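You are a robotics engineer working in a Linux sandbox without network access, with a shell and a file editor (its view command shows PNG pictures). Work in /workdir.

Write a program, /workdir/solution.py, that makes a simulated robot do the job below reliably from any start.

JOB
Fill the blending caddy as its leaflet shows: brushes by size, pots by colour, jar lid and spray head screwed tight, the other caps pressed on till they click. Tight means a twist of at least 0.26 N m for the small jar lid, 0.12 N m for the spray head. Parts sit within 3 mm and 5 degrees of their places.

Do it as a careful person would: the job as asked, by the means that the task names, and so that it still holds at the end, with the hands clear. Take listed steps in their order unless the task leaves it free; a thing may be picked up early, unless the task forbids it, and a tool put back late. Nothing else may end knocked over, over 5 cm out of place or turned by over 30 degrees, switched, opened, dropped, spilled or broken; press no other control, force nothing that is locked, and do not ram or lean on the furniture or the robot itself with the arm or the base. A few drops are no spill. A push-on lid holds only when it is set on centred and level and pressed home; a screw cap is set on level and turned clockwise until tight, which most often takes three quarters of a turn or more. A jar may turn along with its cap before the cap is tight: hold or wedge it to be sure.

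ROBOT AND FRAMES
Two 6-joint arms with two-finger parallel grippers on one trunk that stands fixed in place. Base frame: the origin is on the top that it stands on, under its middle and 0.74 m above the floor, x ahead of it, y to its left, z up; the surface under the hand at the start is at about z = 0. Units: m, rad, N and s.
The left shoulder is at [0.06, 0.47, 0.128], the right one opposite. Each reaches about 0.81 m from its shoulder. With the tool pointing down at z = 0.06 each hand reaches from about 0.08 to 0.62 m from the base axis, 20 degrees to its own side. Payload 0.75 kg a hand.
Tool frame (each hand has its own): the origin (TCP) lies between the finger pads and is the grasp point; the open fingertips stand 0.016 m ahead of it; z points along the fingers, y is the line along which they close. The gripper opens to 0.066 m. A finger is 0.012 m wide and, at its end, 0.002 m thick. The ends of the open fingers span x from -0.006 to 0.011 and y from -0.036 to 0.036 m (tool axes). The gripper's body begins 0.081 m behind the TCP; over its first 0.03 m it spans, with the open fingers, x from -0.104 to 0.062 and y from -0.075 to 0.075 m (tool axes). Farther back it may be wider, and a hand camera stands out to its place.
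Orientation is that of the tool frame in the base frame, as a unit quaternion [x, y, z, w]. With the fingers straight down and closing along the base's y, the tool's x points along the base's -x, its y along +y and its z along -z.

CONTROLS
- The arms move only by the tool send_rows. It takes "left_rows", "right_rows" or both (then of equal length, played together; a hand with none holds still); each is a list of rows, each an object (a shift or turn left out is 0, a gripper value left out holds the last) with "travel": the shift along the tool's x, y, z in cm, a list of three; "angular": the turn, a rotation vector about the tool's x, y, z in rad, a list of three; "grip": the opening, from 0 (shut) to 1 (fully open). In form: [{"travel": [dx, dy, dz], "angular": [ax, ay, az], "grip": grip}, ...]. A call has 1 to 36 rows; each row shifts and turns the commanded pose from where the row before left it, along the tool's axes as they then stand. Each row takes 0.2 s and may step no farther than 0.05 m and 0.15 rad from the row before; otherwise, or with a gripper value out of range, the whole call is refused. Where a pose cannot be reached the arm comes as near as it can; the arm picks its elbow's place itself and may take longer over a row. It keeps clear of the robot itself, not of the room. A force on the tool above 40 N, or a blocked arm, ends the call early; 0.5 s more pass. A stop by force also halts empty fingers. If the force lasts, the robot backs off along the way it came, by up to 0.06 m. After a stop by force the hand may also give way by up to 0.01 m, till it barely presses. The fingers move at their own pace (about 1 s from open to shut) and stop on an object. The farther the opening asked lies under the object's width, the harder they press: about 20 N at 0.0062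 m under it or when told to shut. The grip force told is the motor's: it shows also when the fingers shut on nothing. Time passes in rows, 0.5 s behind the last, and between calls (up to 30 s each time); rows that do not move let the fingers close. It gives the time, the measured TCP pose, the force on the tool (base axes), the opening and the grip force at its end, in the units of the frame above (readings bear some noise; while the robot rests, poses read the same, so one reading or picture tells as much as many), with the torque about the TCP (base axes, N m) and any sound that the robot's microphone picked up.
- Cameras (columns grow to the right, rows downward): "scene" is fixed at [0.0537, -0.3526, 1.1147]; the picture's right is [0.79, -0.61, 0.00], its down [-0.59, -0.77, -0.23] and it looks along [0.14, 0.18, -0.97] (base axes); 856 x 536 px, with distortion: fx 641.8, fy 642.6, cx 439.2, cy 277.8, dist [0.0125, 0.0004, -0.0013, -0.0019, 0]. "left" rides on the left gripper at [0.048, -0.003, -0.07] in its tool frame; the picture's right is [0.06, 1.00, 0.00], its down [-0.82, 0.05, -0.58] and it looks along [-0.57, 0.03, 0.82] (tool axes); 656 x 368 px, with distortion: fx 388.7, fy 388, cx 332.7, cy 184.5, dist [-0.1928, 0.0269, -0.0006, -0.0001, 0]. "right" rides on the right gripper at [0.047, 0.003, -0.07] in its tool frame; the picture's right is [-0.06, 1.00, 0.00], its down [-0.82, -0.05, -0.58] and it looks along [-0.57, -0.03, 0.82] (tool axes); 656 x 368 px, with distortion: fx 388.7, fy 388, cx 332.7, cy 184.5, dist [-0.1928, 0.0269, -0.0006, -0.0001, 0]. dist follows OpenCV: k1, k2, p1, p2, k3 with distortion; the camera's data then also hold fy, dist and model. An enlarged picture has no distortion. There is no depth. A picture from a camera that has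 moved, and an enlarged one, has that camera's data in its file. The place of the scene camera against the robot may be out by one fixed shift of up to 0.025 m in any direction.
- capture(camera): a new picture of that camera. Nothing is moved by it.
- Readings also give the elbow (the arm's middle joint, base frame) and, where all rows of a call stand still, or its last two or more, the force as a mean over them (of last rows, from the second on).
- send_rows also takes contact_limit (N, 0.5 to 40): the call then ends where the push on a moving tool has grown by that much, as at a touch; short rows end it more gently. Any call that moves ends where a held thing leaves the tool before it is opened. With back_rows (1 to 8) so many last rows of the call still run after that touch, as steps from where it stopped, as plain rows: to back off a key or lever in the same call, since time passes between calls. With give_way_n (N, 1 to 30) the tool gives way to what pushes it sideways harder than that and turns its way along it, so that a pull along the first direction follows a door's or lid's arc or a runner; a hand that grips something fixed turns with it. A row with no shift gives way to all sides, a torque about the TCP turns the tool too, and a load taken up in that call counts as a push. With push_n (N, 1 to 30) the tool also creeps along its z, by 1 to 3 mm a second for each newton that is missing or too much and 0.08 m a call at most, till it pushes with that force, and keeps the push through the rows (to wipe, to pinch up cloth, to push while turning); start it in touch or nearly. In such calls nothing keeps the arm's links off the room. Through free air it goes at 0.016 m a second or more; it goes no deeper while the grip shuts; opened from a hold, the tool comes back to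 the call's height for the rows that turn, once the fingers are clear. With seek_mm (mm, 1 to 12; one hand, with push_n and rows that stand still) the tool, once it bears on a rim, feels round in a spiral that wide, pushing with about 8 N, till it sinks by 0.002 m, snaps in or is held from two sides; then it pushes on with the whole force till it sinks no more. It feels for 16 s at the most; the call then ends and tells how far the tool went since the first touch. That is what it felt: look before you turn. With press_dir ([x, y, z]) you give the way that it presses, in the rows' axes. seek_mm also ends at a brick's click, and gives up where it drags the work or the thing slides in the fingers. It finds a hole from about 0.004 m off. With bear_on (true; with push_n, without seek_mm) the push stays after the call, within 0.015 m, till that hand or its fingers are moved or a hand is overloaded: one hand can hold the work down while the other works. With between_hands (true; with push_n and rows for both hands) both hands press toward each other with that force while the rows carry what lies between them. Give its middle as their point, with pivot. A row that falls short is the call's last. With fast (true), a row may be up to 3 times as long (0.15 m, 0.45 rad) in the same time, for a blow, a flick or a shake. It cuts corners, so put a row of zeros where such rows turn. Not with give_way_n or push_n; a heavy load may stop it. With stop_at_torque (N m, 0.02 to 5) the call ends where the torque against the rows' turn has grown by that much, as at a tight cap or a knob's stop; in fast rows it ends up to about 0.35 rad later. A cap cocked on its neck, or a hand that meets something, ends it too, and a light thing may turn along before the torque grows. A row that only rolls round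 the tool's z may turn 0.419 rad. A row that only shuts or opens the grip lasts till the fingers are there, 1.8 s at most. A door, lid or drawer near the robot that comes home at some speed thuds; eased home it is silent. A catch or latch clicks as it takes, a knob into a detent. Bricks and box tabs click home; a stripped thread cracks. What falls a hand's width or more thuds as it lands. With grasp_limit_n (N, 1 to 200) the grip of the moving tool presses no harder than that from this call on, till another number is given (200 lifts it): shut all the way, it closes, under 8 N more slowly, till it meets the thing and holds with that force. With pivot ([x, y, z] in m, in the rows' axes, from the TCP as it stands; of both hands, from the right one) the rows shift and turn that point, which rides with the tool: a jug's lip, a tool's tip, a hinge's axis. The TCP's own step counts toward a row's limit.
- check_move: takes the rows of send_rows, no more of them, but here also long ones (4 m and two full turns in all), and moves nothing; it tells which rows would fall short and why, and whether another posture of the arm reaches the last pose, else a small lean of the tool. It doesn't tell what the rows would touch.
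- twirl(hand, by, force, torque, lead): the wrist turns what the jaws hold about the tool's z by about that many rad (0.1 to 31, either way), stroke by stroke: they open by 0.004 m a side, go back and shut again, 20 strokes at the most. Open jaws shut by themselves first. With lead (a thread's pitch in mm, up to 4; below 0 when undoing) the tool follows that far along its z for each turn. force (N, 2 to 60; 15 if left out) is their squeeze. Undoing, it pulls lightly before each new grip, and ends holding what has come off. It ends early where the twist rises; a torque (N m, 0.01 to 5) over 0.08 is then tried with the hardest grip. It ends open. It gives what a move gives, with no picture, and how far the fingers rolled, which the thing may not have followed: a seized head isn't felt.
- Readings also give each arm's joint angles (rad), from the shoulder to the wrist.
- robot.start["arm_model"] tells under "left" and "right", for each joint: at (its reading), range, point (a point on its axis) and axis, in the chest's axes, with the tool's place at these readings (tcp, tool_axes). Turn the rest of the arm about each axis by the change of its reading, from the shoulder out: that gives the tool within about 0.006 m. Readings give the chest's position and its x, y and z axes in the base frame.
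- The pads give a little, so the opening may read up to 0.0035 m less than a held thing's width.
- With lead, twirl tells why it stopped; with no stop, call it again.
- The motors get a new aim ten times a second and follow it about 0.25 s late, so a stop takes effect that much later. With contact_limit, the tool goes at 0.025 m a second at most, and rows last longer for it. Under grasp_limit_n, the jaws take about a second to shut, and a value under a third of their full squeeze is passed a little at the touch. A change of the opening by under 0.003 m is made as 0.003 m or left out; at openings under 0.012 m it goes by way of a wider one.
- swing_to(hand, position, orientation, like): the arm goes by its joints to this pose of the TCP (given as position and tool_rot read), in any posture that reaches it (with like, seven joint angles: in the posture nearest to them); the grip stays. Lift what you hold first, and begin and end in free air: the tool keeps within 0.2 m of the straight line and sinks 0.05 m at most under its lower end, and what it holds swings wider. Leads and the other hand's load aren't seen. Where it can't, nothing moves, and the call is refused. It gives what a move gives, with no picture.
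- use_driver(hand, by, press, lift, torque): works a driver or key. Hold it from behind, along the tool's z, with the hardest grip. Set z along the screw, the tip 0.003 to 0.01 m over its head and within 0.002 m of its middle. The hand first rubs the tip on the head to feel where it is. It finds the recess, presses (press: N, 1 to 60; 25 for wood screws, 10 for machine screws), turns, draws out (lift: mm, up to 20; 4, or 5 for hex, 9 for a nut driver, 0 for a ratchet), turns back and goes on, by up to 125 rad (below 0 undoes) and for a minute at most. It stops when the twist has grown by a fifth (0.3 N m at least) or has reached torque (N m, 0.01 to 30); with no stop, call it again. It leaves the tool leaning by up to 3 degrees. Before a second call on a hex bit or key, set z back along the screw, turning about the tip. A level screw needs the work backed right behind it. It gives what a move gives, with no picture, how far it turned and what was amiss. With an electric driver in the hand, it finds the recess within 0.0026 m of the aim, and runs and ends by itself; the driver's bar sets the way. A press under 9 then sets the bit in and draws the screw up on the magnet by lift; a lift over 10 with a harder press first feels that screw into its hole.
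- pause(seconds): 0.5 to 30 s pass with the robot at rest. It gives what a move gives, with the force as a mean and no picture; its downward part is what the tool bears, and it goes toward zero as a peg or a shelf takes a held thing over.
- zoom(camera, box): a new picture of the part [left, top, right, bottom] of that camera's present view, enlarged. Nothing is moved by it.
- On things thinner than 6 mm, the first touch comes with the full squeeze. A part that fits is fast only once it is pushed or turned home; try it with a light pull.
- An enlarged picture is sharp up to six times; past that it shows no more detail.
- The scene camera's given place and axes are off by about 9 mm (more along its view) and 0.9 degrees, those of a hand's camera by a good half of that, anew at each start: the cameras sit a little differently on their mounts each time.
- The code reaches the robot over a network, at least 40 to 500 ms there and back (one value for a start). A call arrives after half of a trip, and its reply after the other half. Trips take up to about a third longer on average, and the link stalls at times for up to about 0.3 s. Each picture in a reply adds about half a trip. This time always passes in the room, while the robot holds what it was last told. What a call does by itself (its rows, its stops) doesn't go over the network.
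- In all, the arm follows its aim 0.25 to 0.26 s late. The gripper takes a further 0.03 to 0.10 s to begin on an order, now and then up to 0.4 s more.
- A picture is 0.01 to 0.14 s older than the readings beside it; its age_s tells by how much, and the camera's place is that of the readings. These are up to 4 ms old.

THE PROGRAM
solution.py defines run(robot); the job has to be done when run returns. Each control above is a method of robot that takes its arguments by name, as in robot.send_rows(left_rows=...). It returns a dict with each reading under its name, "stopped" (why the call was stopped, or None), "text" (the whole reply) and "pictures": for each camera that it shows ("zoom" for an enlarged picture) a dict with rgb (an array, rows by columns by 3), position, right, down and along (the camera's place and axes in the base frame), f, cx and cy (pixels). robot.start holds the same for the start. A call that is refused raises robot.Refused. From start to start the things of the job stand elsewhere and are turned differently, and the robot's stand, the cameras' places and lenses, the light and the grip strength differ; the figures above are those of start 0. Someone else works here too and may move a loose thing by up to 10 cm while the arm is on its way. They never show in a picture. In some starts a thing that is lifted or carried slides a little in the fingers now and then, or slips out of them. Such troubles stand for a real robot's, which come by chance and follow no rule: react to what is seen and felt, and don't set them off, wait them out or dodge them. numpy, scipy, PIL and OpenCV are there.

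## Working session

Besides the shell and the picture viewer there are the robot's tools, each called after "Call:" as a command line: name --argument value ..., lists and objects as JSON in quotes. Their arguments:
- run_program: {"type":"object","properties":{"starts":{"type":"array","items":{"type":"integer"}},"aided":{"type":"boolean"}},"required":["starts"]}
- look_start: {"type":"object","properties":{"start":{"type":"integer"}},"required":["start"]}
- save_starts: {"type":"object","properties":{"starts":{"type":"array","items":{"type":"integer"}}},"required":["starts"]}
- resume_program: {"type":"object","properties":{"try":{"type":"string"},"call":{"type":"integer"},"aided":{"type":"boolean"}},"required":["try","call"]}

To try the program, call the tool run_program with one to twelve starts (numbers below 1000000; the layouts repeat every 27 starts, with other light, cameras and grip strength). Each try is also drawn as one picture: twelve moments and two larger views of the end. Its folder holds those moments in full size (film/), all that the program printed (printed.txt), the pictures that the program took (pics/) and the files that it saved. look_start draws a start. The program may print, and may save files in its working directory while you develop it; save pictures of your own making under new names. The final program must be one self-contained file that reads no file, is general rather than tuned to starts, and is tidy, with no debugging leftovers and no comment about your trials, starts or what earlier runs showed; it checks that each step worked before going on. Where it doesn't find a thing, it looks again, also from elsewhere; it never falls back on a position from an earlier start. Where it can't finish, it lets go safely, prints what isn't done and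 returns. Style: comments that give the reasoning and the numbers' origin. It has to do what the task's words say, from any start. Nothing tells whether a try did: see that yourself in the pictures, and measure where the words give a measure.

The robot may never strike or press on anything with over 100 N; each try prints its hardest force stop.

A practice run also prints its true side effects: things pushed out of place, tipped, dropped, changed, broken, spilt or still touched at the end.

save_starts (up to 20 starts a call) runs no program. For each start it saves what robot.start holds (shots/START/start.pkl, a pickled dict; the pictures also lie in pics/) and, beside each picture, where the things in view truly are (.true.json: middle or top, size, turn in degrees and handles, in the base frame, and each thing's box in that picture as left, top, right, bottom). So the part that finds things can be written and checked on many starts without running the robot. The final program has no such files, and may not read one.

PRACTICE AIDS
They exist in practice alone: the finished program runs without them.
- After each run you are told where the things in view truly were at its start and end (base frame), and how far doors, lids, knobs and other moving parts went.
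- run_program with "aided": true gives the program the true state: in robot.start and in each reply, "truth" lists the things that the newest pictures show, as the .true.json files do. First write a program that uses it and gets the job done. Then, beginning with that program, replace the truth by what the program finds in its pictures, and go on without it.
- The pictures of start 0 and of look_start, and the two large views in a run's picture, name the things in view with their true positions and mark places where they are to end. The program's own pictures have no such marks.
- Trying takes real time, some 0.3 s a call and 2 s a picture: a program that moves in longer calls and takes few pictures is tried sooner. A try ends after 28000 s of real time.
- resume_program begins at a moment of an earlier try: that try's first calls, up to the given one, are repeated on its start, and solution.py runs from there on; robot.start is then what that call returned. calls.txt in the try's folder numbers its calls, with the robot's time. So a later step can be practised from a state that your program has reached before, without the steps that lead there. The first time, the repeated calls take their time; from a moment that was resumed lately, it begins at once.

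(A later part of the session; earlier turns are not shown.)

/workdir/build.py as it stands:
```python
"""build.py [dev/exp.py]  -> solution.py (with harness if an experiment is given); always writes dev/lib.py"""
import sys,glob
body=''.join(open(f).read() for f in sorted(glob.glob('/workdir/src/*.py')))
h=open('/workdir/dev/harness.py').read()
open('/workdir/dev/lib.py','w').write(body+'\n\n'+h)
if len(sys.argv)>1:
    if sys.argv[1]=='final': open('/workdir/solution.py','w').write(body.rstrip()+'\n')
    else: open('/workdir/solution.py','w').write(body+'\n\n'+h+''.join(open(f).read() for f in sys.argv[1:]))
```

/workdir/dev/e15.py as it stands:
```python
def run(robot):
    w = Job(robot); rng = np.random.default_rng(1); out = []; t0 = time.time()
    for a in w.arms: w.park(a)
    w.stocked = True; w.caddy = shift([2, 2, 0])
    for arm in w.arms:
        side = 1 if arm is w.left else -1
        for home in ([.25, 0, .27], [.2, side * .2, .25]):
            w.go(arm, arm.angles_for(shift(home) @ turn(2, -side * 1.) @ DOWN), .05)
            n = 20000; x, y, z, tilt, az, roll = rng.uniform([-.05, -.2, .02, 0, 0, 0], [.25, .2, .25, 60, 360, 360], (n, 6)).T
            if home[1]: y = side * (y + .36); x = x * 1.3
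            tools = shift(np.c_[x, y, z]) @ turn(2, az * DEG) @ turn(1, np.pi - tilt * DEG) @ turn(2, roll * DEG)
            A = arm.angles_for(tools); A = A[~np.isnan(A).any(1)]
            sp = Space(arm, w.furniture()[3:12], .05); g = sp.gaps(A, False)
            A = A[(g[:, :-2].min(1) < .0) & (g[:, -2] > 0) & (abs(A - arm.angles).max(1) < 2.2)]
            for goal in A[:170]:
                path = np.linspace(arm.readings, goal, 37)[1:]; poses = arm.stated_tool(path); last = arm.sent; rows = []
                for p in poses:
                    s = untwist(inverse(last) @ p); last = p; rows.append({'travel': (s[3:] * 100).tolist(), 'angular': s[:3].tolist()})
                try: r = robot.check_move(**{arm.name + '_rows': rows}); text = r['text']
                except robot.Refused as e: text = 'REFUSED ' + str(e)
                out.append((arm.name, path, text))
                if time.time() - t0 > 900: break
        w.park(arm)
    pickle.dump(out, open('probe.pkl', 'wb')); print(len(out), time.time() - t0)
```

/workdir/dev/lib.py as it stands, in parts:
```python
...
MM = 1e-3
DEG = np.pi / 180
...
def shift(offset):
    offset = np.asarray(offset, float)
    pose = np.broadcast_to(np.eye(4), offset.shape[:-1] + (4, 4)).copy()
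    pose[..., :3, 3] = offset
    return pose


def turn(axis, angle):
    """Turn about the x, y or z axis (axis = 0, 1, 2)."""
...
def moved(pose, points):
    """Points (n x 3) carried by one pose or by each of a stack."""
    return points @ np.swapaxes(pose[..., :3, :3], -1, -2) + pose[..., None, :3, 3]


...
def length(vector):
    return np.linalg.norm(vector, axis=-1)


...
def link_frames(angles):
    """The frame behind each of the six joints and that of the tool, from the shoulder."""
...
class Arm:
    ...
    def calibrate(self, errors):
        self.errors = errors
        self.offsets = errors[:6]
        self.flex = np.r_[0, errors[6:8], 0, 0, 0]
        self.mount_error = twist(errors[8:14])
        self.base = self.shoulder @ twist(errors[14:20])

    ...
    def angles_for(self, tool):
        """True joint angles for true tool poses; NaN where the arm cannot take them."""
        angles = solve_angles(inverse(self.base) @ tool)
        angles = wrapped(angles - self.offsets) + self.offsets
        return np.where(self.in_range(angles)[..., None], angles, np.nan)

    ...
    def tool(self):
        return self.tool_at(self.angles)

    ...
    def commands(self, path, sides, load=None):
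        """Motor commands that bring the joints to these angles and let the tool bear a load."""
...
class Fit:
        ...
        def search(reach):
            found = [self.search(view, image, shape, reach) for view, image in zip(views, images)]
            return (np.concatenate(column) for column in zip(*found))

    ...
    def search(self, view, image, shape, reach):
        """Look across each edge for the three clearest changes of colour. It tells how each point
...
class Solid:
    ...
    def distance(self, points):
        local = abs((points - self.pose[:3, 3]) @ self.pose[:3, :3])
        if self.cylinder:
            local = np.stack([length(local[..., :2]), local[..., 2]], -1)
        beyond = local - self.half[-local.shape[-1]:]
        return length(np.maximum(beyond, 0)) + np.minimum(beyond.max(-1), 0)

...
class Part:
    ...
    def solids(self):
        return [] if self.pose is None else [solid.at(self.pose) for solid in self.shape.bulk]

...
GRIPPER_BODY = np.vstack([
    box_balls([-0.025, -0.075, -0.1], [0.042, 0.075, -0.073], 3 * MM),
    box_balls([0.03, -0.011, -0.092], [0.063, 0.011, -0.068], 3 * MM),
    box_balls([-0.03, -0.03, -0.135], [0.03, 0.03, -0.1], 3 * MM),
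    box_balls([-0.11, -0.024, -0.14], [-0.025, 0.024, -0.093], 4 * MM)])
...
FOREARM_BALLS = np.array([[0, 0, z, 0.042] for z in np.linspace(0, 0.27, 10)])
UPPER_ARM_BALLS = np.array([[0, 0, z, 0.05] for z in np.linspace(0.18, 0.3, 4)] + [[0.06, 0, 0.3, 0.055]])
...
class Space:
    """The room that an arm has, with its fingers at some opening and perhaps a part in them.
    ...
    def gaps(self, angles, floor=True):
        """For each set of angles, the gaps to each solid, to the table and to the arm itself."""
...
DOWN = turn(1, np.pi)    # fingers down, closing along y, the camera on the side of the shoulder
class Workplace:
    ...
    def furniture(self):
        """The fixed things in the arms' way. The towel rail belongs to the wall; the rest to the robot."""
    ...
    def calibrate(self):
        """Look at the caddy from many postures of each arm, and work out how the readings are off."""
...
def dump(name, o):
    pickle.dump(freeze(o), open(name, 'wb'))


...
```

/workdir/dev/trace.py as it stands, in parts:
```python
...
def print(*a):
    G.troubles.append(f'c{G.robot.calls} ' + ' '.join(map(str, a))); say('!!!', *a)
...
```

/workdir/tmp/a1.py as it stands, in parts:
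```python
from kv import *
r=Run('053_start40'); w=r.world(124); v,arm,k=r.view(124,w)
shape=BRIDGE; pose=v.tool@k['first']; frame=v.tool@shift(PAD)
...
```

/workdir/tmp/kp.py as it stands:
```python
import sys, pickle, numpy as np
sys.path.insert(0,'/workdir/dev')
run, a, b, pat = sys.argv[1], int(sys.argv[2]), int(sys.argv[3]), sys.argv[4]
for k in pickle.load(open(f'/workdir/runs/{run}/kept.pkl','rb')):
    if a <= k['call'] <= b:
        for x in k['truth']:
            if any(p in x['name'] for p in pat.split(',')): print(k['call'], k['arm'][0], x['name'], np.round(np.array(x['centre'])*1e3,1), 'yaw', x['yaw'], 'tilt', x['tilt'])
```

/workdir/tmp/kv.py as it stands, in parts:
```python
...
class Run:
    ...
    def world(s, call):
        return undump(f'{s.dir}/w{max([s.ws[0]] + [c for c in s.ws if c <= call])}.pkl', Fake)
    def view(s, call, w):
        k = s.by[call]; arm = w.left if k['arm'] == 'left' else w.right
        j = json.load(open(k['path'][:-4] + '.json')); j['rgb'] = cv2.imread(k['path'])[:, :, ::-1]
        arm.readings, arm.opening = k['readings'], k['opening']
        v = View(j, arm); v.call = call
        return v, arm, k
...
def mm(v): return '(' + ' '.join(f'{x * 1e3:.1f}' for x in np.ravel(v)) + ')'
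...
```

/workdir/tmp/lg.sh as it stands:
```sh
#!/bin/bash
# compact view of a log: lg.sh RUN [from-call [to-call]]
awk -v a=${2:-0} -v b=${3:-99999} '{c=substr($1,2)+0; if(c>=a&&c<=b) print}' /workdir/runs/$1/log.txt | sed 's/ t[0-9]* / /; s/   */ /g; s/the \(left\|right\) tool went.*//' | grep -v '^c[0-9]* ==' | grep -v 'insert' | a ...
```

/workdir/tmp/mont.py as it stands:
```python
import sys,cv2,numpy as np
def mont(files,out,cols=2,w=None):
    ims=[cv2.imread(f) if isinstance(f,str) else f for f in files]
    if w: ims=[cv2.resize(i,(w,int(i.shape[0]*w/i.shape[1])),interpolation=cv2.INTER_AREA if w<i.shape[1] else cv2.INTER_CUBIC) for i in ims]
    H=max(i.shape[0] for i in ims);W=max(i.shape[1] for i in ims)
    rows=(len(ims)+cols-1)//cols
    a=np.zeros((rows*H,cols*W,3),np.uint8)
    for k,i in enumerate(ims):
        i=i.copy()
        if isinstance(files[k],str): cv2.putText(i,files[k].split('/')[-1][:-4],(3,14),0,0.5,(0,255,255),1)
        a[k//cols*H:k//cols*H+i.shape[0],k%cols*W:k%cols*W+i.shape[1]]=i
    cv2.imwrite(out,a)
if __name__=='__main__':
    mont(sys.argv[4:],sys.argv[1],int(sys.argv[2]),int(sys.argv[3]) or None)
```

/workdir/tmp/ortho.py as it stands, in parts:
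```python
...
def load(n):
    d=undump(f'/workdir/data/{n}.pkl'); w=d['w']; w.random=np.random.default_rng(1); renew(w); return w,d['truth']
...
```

Call:
run_program --starts '[6]' --aided true

```text
start 6: the program crashed; ended at 6 s after 4 calls; force stops 0; side effects: none; picture: runs/058_start6/film.png
truly, at the start (base frame, m): blending caddy middle [0.295, -0.22, 0.045], turned -90.0 degrees; white paint pot middle [0.295, 0.049, 0.022], turned 167.0 degrees; teal paint pot middle [0.136, 0.025, 0.022], turned 13.0 degrees; blue paint pot middle [0.129, -0.078, 0.022], turned -3.0 degrees; purple paint pot middle [0.243, -0.012, 0.022], turned 101.0 degrees; small mist bottle middle [0.603, -0.058, 0.037], turned 23.0 degrees; small retarder jar middle [0.358, 0.109, 0.031], turned -89.0 degrees; rinse cup middle [0.467, 0.213, 0.033], turned 143.0 degrees; brush bridge middle [0.288, -0.407, 0.005], turned -1.0 degrees; white blending brush middle [0.37, -0.571, 0.018], turned 84.0 degrees; green blending brush middle [0.383, -0.468, 0.019], turned 84.0 degrees; blue blending brush middle [0.361, -0.677, 0.02], turned 84.0 degrees; red blending brush middle [0.382, -0.521, 0.021], turned 84.0 degrees; black blending brush middle [0.373, -0.625, 0.021], turned 84.0 degrees; white pot lid middle [0.264, 0.113, 0.006], turned 9.0 degrees; teal pot lid middle [0.354, -0.025, 0.006], turned -74.0 degrees
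truly, at the end (base frame, m): blending caddy middle [0.295, -0.22, 0.045], turned -90.0 degrees; white paint pot middle [0.295, 0.049, 0.022], turned 167.0 degrees; teal paint pot middle [0.136, 0.025, 0.022], turned 13.0 degrees; blue paint pot middle [0.129, -0.078, 0.022], turned -3.0 degrees; purple paint pot middle [0.243, -0.012, 0.022], turned 101.0 degrees; small mist bottle middle [0.603, -0.058, 0.037], turned 23.0 degrees; small retarder jar middle [0.358, 0.109, 0.031], turned -89.0 degrees; rinse cup middle [0.467, 0.213, 0.033], turned 143.0 degrees; brush bridge middle [0.288, -0.407, 0.005], turned -1.0 degrees; white blending brush middle [0.37, -0.571, 0.018], turned 84.0 degrees; green blending brush middle [0.383, -0.468, 0.019], turned 84.0 degrees; blue blending brush middle [0.361, -0.677, 0.02], turned 84.0 degrees; red blending brush middle [0.382, -0.521, 0.021], turned 84.0 degrees; black blending brush middle [0.373, -0.625, 0.021], turned 84.0 degrees; white pot lid middle [0.264, 0.113, 0.006], turned 9.0 degrees; teal pot lid middle [0.354, -0.025, 0.006], turned -74.0 degrees
Traceback (most recent call last):
  File "solution.py", line 2738, in run
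    w.go(arm, arm.angles_for(shift(home) @ turn(2, -side * 1.) @ DOWN), .05)
    ~~~~^^^^^^^^^^^^^^^^^^^^^^^^^^^^^^^^^^^^^^^^^^^^^^^^^^^^^^^^^^^^^^^^^^^^
  File "solution.py", line 1649, in go
    arm.follow(*self.space(arm, opening or 0).route(arm.angles, angles, margin), opening=opening)
                ~~~~~~~~~~~~~~~~~~~~~~~~~~~~~~~~~~~^^^^^^^^^^^^^^^^^^^^^^^^^^^^
  File "solution.py", line 1214, in route
    raise Trouble(f'the {self.arm.name} arm cannot reach there')
<run_path>.Trouble: the left arm cannot reach there
```

```bash
cd /workdir; sed -i 's/shift(home) @ turn(2, -side \* 1.) @ DOWN/shift(home) @ turn(2, -side * .8) @ DOWN/; s/(\[.25, 0, .27\], \[.2, side \* .2, .25\])/([.25, 0, .2], [.3, side * .22, .22])/' dev/e15.py; python3 build.py dev/e15.py; cd tmp; python3 - <<'E'
from kv import *
w=Run('053_start47').world(100)
for a in w.arms:
    a.calibrate(0*a.errors); side=1 if a is w.left else -1
    for h in ([.25, 0, .2], [.3, side * .22, .22]): print(a.angles_for(shift(h)@turn(2,-side*.8)@DOWN))
E
```

```text
[-1.1865  0.5672  0.8338 -0.0003  1.7413 -0.3858]
[-0.8058 -0.042   1.6479 -0.      1.5365 -0.005 ]
[1.1865 0.5672 0.8338 0.0003 1.7413 0.3874]
[ 0.8058 -0.042   1.6479  0.      1.5365  0.0066]
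```

Call:
run_program --starts '[6]' --aided true

```text
start 6: the program ran to its end; ended at 76 s after 690 calls; force stops 0; side effects: none; picture: runs/059_start6/film.png
truly, at the start (base frame, m): blending caddy middle [0.295, -0.22, 0.045], turned -90.0 degrees; white paint pot middle [0.295, 0.049, 0.022], turned 167.0 degrees; teal paint pot middle [0.136, 0.025, 0.022], turned 13.0 degrees; blue paint pot middle [0.129, -0.078, 0.022], turned -3.0 degrees; purple paint pot middle [0.243, -0.012, 0.022], turned 101.0 degrees; small mist bottle middle [0.603, -0.058, 0.037], turned 23.0 degrees; small retarder jar middle [0.358, 0.109, 0.031], turned -89.0 degrees; rinse cup middle [0.467, 0.213, 0.033], turned 143.0 degrees; brush bridge middle [0.288, -0.407, 0.005], turned -1.0 degrees; white blending brush middle [0.37, -0.571, 0.018], turned 84.0 degrees; green blending brush middle [0.383, -0.468, 0.019], turned 84.0 degrees; blue blending brush middle [0.361, -0.677, 0.02], turned 84.0 degrees; red blending brush middle [0.382, -0.521, 0.021], turned 84.0 degrees; black blending brush middle [0.373, -0.625, 0.021], turned 84.0 degrees; white pot lid middle [0.264, 0.113, 0.006], turned 9.0 degrees; teal pot lid middle [0.354, -0.025, 0.006], turned -74.0 degrees
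truly, at the end (base frame, m): blending caddy middle [0.295, -0.22, 0.045], turned -90.0 degrees; white paint pot middle [0.295, 0.049, 0.022], turned 167.0 degrees; teal paint pot middle [0.136, 0.025, 0.022], turned 13.0 degrees; blue paint pot middle [0.129, -0.078, 0.022], turned -3.0 degrees; purple paint pot middle [0.243, -0.012, 0.022], turned 101.0 degrees; small mist bottle middle [0.603, -0.058, 0.037], turned 23.0 degrees; small retarder jar middle [0.358, 0.109, 0.031], turned -89.0 degrees; rinse cup middle [0.467, 0.213, 0.033], turned 143.0 degrees; brush bridge middle [0.288, -0.407, 0.005], turned -1.0 degrees; white blending brush middle [0.37, -0.571, 0.018], turned 84.0 degrees; green blending brush middle [0.383, -0.468, 0.019], turned 84.0 degrees; blue blending brush middle [0.361, -0.677, 0.02], turned 84.0 degrees; red blending brush middle [0.382, -0.521, 0.021], turned 84.0 degrees; black blending brush middle [0.373, -0.625, 0.021], turned 84.0 degrees; white pot lid middle [0.264, 0.113, 0.006], turned 9.0 degrees; teal pot lid middle [0.354, -0.025, 0.006], turned -74.0 degrees
680 193.647114276886
```

```bash
cd /workdir/tmp; python3 - <<'E'
import pickle,re,collections
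P=pickle.load(open('../runs/059_start6/probe.pkl','rb'))
C=collections.Counter(); ex={}
for n,p,t in P:
    k=re.sub(r'-?[\d.]+','#',t); k=re.sub(r'(#, )+#','#',k); k=re.sub('left|right','S',k)[:230]; C[k]+=1; ex[k]=t
for k,c in C.most_common(8): print(c,ex[k][:500],'\n')
E
```

```text
320 right hand would fall short: row 32, 33, 34, 35, 36 (row 32: the arm would meet the robot's body; short by 0.01 m and 0.017 rad; no clear posture reaches the last pose from here) 

199 right hand would fall short: row 36 (row 36: the arm would meet the robot's body; short by 0.005 m and 0.035 rad; no clear posture reaches the last pose from here; it does with the tool turned by [-0.052, 0.175, 0.192] rad about the base axes) 

131 every row is in reach 

30 right hand would fall short: row 26, 27, 28, 29, 30, 31, 32, 33, 34, 35, 36 (row 26: the arm would meet the robot's body; short by 0.009 m and 0.035 rad; another posture of the arm reaches the last pose) 
```

```bash
cd /workdir/tmp; cat > a11.py <<'E'
from kv import *
import collections
P=pickle.load(open('../runs/059_start6/probe.pkl','rb'))
w=Run('053_start47').world(100)
for a in w.arms: a.calibrate(0*a.errors)
names=['foot','pole','head','Lplate','Lbase','Lsh','Rplate','Rbase','Rsh']
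R=collections.defaultdict(list); D=[]
for n,path,t in P:
    arm=w.left if n=='left' else w.right
    m=re.search(r'\(row (\d+): ([^;]*); short by ([\d.]+) m',t); k=int(m[1])-1 if m else 36
    if m and 'body' not in m[2]: print(m[2]); continue
    sp=Space(arm,w.furniture()[3:12],.05); import lib; lib.FAR=.1
    g=sp.gaps(path,False)[:,:-2]
    D.append((n,path[:k],path[k] if m else None))
    if m and k>0:
        i=g[k].argmin()
        fr=arm.base@link_frames(path[k]); balls=np.concatenate([moved(fr[6],sp.hand[:,:3]),moved(fr[3],FOREARM_BALLS[:,:3]),moved(fr[1],UPPER_ARM_BALLS[:,:3])])
        b=(sp.solids[i].distance(balls)-sp.radii).argmin(); nb=len(GRIPPER_BODY); nh=len(sp.hand)
        what=('cam2' if sp.hand[b,0]<-.03 else 'body') if b<nb else 'finger' if b<nh-3 else 'wrist' if b<nh else 'fore'
        R[names[i],what].append((g[k,i],g[k-1,i]))
for k in sorted(R): r=np.array(R[k])*1e3; print(k,len(r),'fail gap',np.percentile(r[:,0],[0,25,50,75,90,100]).round())
pickle.dump(D,open('guard.pkl','wb'))
E
python3 a11.py; python3 mont.py m.png 2 640 ../runs/059_start6/film/00* ../runs/053_start28/film/11*
```

```text
('Lbase', 'body') 2 fail gap [5. 5. 6. 6. 7. 7.]
('Lbase', 'cam2') 4 fail gap [-2.  1.  3.  5.  6.  7.]
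('Lbase', 'finger') 19 fail gap [-3.  0.  4.  9. 12. 18.]
('Lplate', 'body') 2 fail gap [-12.  -8.  -4.  -1.   1.   3.]
('Lplate', 'cam2') 1 fail gap [4. 4. 4. 4. 4. 4.]
('Lplate', 'finger') 23 fail gap [-32. -16.  -7.  -2.   4.  15.]
('Lsh', 'body') 33 fail gap [-44. -14.  -8.  -1.   5.   8.]
('Lsh', 'finger') 33 fail gap [-45. -26. -15.  -5.  -2.   3.]
('Lsh', 'fore') 1 fail gap [-33. -33. -33. -33. -33. -33.]
('Rbase', 'body') 1 fail gap [-9. -9. -9. -9. -9. -9.]
('Rbase', 'finger') 29 fail gap [-5.  1.  4.  9. 13. 17.]
('Rplate', 'body') 1 fail gap [4. 4. 4. 4. 4. 4.]
('Rplate', 'finger') 20 fail gap [-34. -20.  -6.  -1.   0.   9.]
('Rsh', 'body') 33 fail gap [-38. -20. -10.  -5.  -1.   4.]
('Rsh', 'finger') 28 fail gap [-36. -27. -18. -13.  -5.  13.]
('Rsh', 'wrist') 1 fail gap [-2. -2. -2. -2. -2. -2.]
('foot', 'body') 1 fail gap [-2. -2. -2. -2. -2. -2.]
('foot', 'cam2') 1 fail gap [-10. -10. -10. -10. -10. -10.]
('foot', 'finger') 18 fail gap [-10.  -5.   1.   9.  13.  16.]
('pole', 'body') 157 fail gap [-29. -14.  -7.  -3.  -1.   9.]
('pole', 'cam2') 63 fail gap [-26. -18. -11.  -7.  -3.   3.]
('pole', 'finger') 24 fail gap [-11.   1.   2.   6.  14.  18.]
('pole', 'fore') 35 fail gap [-23.  -3.   2.   4.   6.   8.]
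('pole', 'wrist') 19 fail gap [-22. -19. -17. -11.  -8.   0.]
```

```bash
cd /workdir/tmp; cat > a12.py <<'E'
from kv import *
import lib; lib.FAR=.1
names=['foot','pole','head','Lplate','Lbase','Lsh','Rplate','Rbase','Rsh']
def report(w,arm,angles,opening):
    for tag in ('true','stated'):
        sp=Space(arm,w.furniture()[3:12],opening)
        fr=arm.base@link_frames(angles) if tag=='true' else arm.shoulder@link_frames(arm.commands(angles,0*angles))
        balls=np.concatenate([moved(fr[6],sp.hand[:,:3]),moved(fr[3],FOREARM_BALLS[:,:3]),moved(fr[1],UPPER_ARM_BALLS[:,:3])])
        G=np.array([s.distance(balls)-sp.radii for s in sp.solids]); i,b=np.unravel_index(G.argmin(),G.shape); nb=len(GRIPPER_BODY); nh=len(sp.hand)
        print('  ',tag,names[i],('cam2' if sp.hand[b,0]<-.03 else 'body') if b<nb else 'finger' if b<nh-3 else 'wrist' if b<nh else 'fore',mm(G.min()),end='')
    print()
for run,c,p in (('053_start39',536,(39.4,-119.8,75.5)),('053_start40',5072,(105.1,33.1,29.4))):
    r=Run(run); w=r.world(c); k=[k for k in r.kept if k['call']<=c+3 and k['held']][-1]; v,arm,k=r.view(k['call'],w); t=arm.tool.copy(); print(k['call'],mm(t[:3,3]),arm.offsets.round(3)); t[:3,3]=np.array(p)*MM
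    report(w,arm,arm.angles_for(t),k['opening'])
    if '40' in run: report(w,arm,arm.angles_for(t@shift(-.01*Z)),k['opening'])
# how far stated and true geometry are apart near the mast, over all calibrations
rng=np.random.default_rng(0); out=[]
for d in sorted(glob.glob('/workdir/runs/05[23]*')):
    try: w=Run(os.path.basename(d)).world(0)
    except Exception: continue
    for arm in w.arms:
        x,y,z,tilt,az,roll=rng.uniform([0,-.15,.02,0,0,0],[.2,.15,.2,50,360,360],(600,6)).T
        A=arm.angles_for(shift(np.c_[x,y,z])@turn(2,az*DEG)@turn(1,np.pi-tilt*DEG)@turn(2,roll*DEG)); A=A[~np.isnan(A).any(1)]
        f,g=arm.base@link_frames(A),arm.shoulder@link_frames(arm.commands(A,0*A))
        out.append([length((f-g)[:,j,:2,3]).mean() for j in (2,4,6)])
print(mm(np.percentile(out,[50,90,100],axis=0)))
E
python3 a12.py
```

```text
537 (39.7 -119.4 87.3) [ 0.018  0.006  0.008 -0.021  0.036 -0.052]
   true pole fore (11.3)   stated pole fore (9.4)
5072 (106.1 28.2 70.8) [-0.004 -0.001 -0.015  0.004 -0.006 -0.017]
   true foot finger (9.2)   stated foot finger (14.0)
   true foot finger (12.5)   stated foot finger (17.0)
(4.5 4.4 5.4 7.7 9.7 9.6 11.7 16.7 14.4)
```

```bash
cd /workdir; grep -h 'seated black' runs/053_start50/log.txt | cut -c1-170; grep -h 'LOST' runs/05[123]_*/log.txt | grep seated | grep -v start40 | cut -c1-150 | head -20; ls runs/053_start50/*seated* | tail -9; python3 tmp/mont.py tmp/m.png 3 540 $(ls runs/053_start50/*seated* | tail -7 | head -6)
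```

```text
c250 t450   seated black brush 49/56 merit 0.45 off (1.1 1.5 -0.3) (2.1 0.4 0.0) mid (1.8 -2.7) true (1.7 -2.6) tilt 3 yaw 20
c1282 t1918   seated black brush 373/632 merit 0.26 off (0.0 1.8 -1.2) (2.7 0.7 9.5) mid (1.8 -3.4) LOST true (1.6 -2.5) tilt 3 yaw 19
c1524 t2469   seated black brush 23/57 merit 0.20 off (0.5 3.5 -0.2) (1.4 0.9 -0.0) mid (2.3 0.7) true (-3.3 0.4) tilt 3 yaw 10
c1510 t2288   seated white pot 31/176 merit 0.13 off (-0.3 -0.0 1.5) (-2.0 -1.1 -0.1) mid (-0.7 0.7) LOST
c1673 t2541   seated blue brush 107/371 merit 0.06 off (-0.5 -0.4 1.5) (0.7 0.4 126.9) mid (0.7 -0.4) LOST true (14.0 66.0) tilt 123 yaw 19
c2111 t3020   seated spray head 119/458 merit 0.14 off (402.7 67.7 -43.6) (-40.0 -105.9 -69.9) mid (395.1 89.7) LOST
c2111 t3020   seated overcap 196/206 merit 0.79 off (166.2 -196.7 -79.4) (-69.5 70.4 68.2) mid (166.4 -180.7) LOST
c1640 t2358   seated blue brush 257/656 merit 0.13 off (0.4 -4.3 8.9) (-2.5 -1.2 1.5) mid (-1.8 0.3) LOST true (-5.0 -11.0) tilt 14 yaw -26
c5668 t5792   seated bridge 330/1051 merit 0.16 off (-3.0 -4.0 0.3) (-9.4 1.5 -5.6) mid (-2.9 -3.2) LOST
c5668 t5792   seated black brush 139/707 merit 0.03 off (-1.1 -0.1 -2.9) (-0.1 2.6 1.9) mid (4.1 0.1) LOST true (75.2 67.1) tilt 93 yaw 15
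c5668 t5792   seated red brush 200/600 merit 0.10 off (-110.0 -351.8 -22.4) (15.5 105.5 132.9) mid (-83.3 -248.2) LOST true (-93.0 -266.8) tilt 87 yaw
c5668 t5792   seated blue brush 298/353 merit 0.53 off (482.5 -235.1 7.7) (8.5 124.4 122.0) mid (497.1 -129.4) LOST true (495.3 -126.0) tilt 92 yaw -8
c5668 t5792   seated white brush 143/508 merit 0.07 off (-8.6 -7.2 -1.4) (-1.5 1.3 -0.2) mid (-6.2 -4.5) LOST true (89.0 55.4) tilt 90 yaw 14
c1262 t1889   seated jar lid 208/236 merit 0.41 off (-116.7 401.0 -66.8) (0.6 -0.8 90.1) mid (-116.7 400.9) LOST
c1282 t1918   seated black brush 373/632 merit 0.26 off (0.0 1.8 -1.2) (2.7 0.7 9.5) mid (1.8 -3.4) LOST true (1.6 -2.5) tilt 3 yaw 19
runs/053_start50/c1228_seated.jpg
runs/053_start50/c1257_seated.jpg
runs/053_start50/c1271_seated.jpg
runs/053_start50/c1274_seated.jpg
runs/053_start50/c1276_seated.jpg
runs/053_start50/c1278_seated.jpg
runs/053_start50/c1280_seated.jpg
runs/053_start50/c1282_seated.jpg
runs/053_start50/c1524_seated.jpg
```

View /workdir/tmp/m.png

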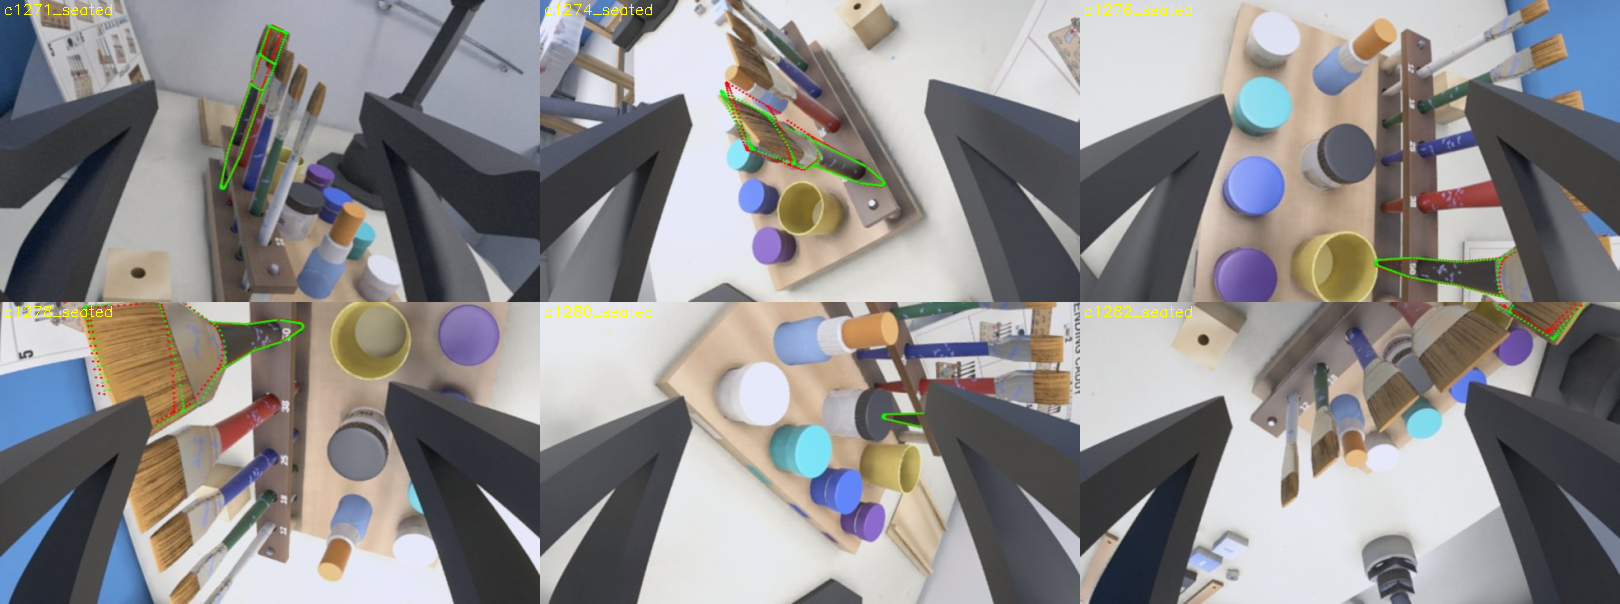

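```bash
cd /workdir; tmp/lg.sh 053_start50 135 252 | cut -c1-900; python3 tmp/kp.py 053_start50 130 260 'black blending' | awk '{print $1,$6,$7,$8,$9,$10,$11,$12,$13}' | uniq -f1; grep -h 'seated .* brush' runs/05[2-7]_*/log.txt | grep -o 'yaw.*' | awk '{a=$2<0?-$2:$2; b=a>8?9:a; n[b]++} END{for(k=0;k<10;k++) printf "%d:%d ",k,n[k]; print ""}'; grep 'seated .* brush.* yaw -\?\([5-9]\|[1-9][0-9]\)$' runs/05[2-7]_*/log.txt | grep -v start40 | awk '{print $1,$4,$(NF-2),$NF}' | tr '\n' ';' | sed 's/runs\///g; s/\/log.txt//g'
```

```text
 |d 16 -> -0.2 |seated bridge 160/177 m0.80 off (0.4 0.1 -0.1) (0.1 0.1 -0.2) mid (0.4 0.1)
c145 take black brush right lean -55 head 180 w 17.4 gap 7.0 at (209.8 -684.4 25.8) |sight 86/102 m0.65 moved (3.6 -0.0 0.9) |held w 18.6 off (-0.2 0.0 -1.1) ease 1.0
c155 !!! Trouble: dropped the black brush on purpose. |fit caddy 1623/1747 (-0.0 0.3 -0.3) (-0.1) |search black brush |found {'black brush': '(-7.8 -3.6 2.4) up -0.00 z 0.022'}
c185 take black brush right lean -65 head 180 w 17.4 gap 7.0 at (213.8 -697.7 22.0) |sight 100/105 m0.76 moved (-1.9 -0.1 -0.3) |held w 17.8 off (0.2 -0.0 1.2) ease 1.0 |ih 68/84 slip (0.1 -0.5 0.0) (-0.5 -0.6 -1.0) w 17.8 |caddy 0/0 (0.0 0.0 0.0) |d 77 -> -3.7 |seated black brush 49/56 m0.45 off (1.1 1.5 -0.3) (2.1 0.4 0.0) mid (1.8 -2.7) true (1.7 -2.6) tilt 3 yaw 20
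c250 take red brush right lean -75 head 150 w 15.6 gap 7.0 at (207.6 -580.5 24.0)
145 [ 325. -682. 21.] yaw 91.0 tilt 92
166 [ 325. -661. 23.] yaw 108.0 tilt 90
198 [ 366. -359. 235.] yaw 108.0 tilt 0
250 [ 367. -362. 124.] yaw 110.0 tilt 3
0:96 1:83 2:26 3:12 4:8 5:15 6:17 7:4 8:7 9:85 
052_start14:c274 red 1 10;052_start14:c329 red 0 -14;052_start14:c354 red 1 -7;052_start14:c609 white 2 18;052_start14:c637 white 1 19;052_start14:c1458 white 2 20;052_start14:c1510 black 0 -5;052_start14:c1656 blue 0 -6;052_start14:c1712 green 3 -13;052_start14:c1762 green 3 -11;052_start14:c1790 green 3 10;052_start14:c2107 green 1 -15;052_start14:c2215 green 0 -13;052_start14:c2245 white 0 6;052_start14:c2275 white 0 -9;052_start14:c2292 green 2 -13;052_start14:c2292 white 0 -9;052_start14:c2320 blue 0 14;052_start14:c2401 white 1 -14;052_start15:c475 green 3 12;052_start15:c501 green 3 17;052_start15:c528 green 3 18;052_start15:c552 green 3 8;052_start15:c1352 green 3 8;052_start16:c297 black 1 6;052_start16:c534 green 1 -15;052_start16:c563 green 1 -12;052_start16:c692 white 0 -5;052_start16:c720 white 1 5;052_start16:c747 white 0 16;052_start16:c1636 black 2 7;052_start16:c1636 green 2 -12;052_start16:c1636 white 0 16;052_start16:c1688 red 3 -6;052_start17:c373 blue 0 -10;052_start17:c398 blue 3 10;052_start17:c424 blue 0 9;052_start17:c451 blue 0 -13;052_start17:c547 green 0 -16;052_start17:c575 green 0 21;052_start17:c603 green 0 16;052_start17:c700 white 2 -10;052_start17:c727 white 1 -12;052_start17:c754 white 1 19;052_start17:c1466 blue 3 -14;052_start17:c1466 green 2 16;052_start17:c1466 white 0 19;052_start17:c1517 red 1 8;052_start17:c1571 blue 1 8;052_start17:c1602 green 3 11;052_start17:c1616 blue 2 8;052_start17:c1616 green 3 11;052_start17:c1616 white 2 18;052_start17:c1691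 white 3 9;052_start17:c1721 white 2 -30;052_start17:c1749 white 0 -19;052_start18:c554 white 1 11;052_start18:c1262 white 0 11;052_start18:c1286 red 0 6;052_start18:c1314 blue 3 15;052_start18:c1380 blue 3 -29;052_start18:c1469 blue 2 22;052_start18:c1524 blue 0 13;052_start18:c1577 green 0 15;052_start18:c1604 white 0 -5;052_start18:c1619 red 0 6;052_start18:c1619 blue 0 13;052_start18:c1619 green 0 15;052_start18:c1619 white 0 -5;052_start18:c1706 white 0 10;052_start19:c270 black 0 -5;052_start19:c460 blue 0 6;052_start19:c487 blue 0 13;052_start19:c516 blue 0 -11;052_start19:c610 green 3 13;052_start19:c638 green 1 10;052_start19:c693 green 1 -5;052_start19:c1510 black 3 -5;052_start19:c1510 blue 0 -11;052_start19:c1510 green 3 -5;052_start19:c1536 black 0 -6;052_start19:c1592 blue 3 14;052_start19:c1673 blue 123 19;052_start20:c472 green 0 -9;052_start20:c498 green 1 7;052_start20:c525 green 2 6;052_start20:c650 white 0 -10;052_start21:c774 red 2 5;052_start21:c891 blue 0 -12;052_start21:c988 green 0 -14;052_start21:c1016 green 0 -9;052_start21:c1043 green 0 -12;052_start21:c1141 white 1 5;052_start21:c2028 blue 0 -12;052_start21:c2028 green 0 -12;052_start21:c2028 white 0 6;052_start21:c2129 green 4 16;052_start21:c2599 green 3 13;052_start22:c421 red 1 5;052_start22:c444 red 0 5;052_start22:c498 red 2 18;052_start22:c619 blue 1 5;052_start22:c645 blue 3 14;052_start24:c480 white 1 8;052_start24:c505 white 0 -14;052_start24:c1516 green 3 10;052_start24:c1567 green 0 -12;052_start25:c250 black 0 6;052_start25:c333 black 2 7;052_start25:c428 red 0 -5;052_start25:c635 green 0 19;052_start25:c692 green 2 -10;053_start32:c930 white 0 6;053_start32:c1806 white 0 6;053_start36:c1640 blue 14 -26;053_start43:c475 white 1 11;053_start43:c1330 white 0 11;053_start47:c556 white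 0 -6;053_start47:c1262 white 0 -6;053_start50:c250 black 3 20;053_start50:c1282 black 3 19;053_start50:c1524 black 3 10;053_start54:c416 green 0 -6;053_start54:c1458 green 0 -6;
```

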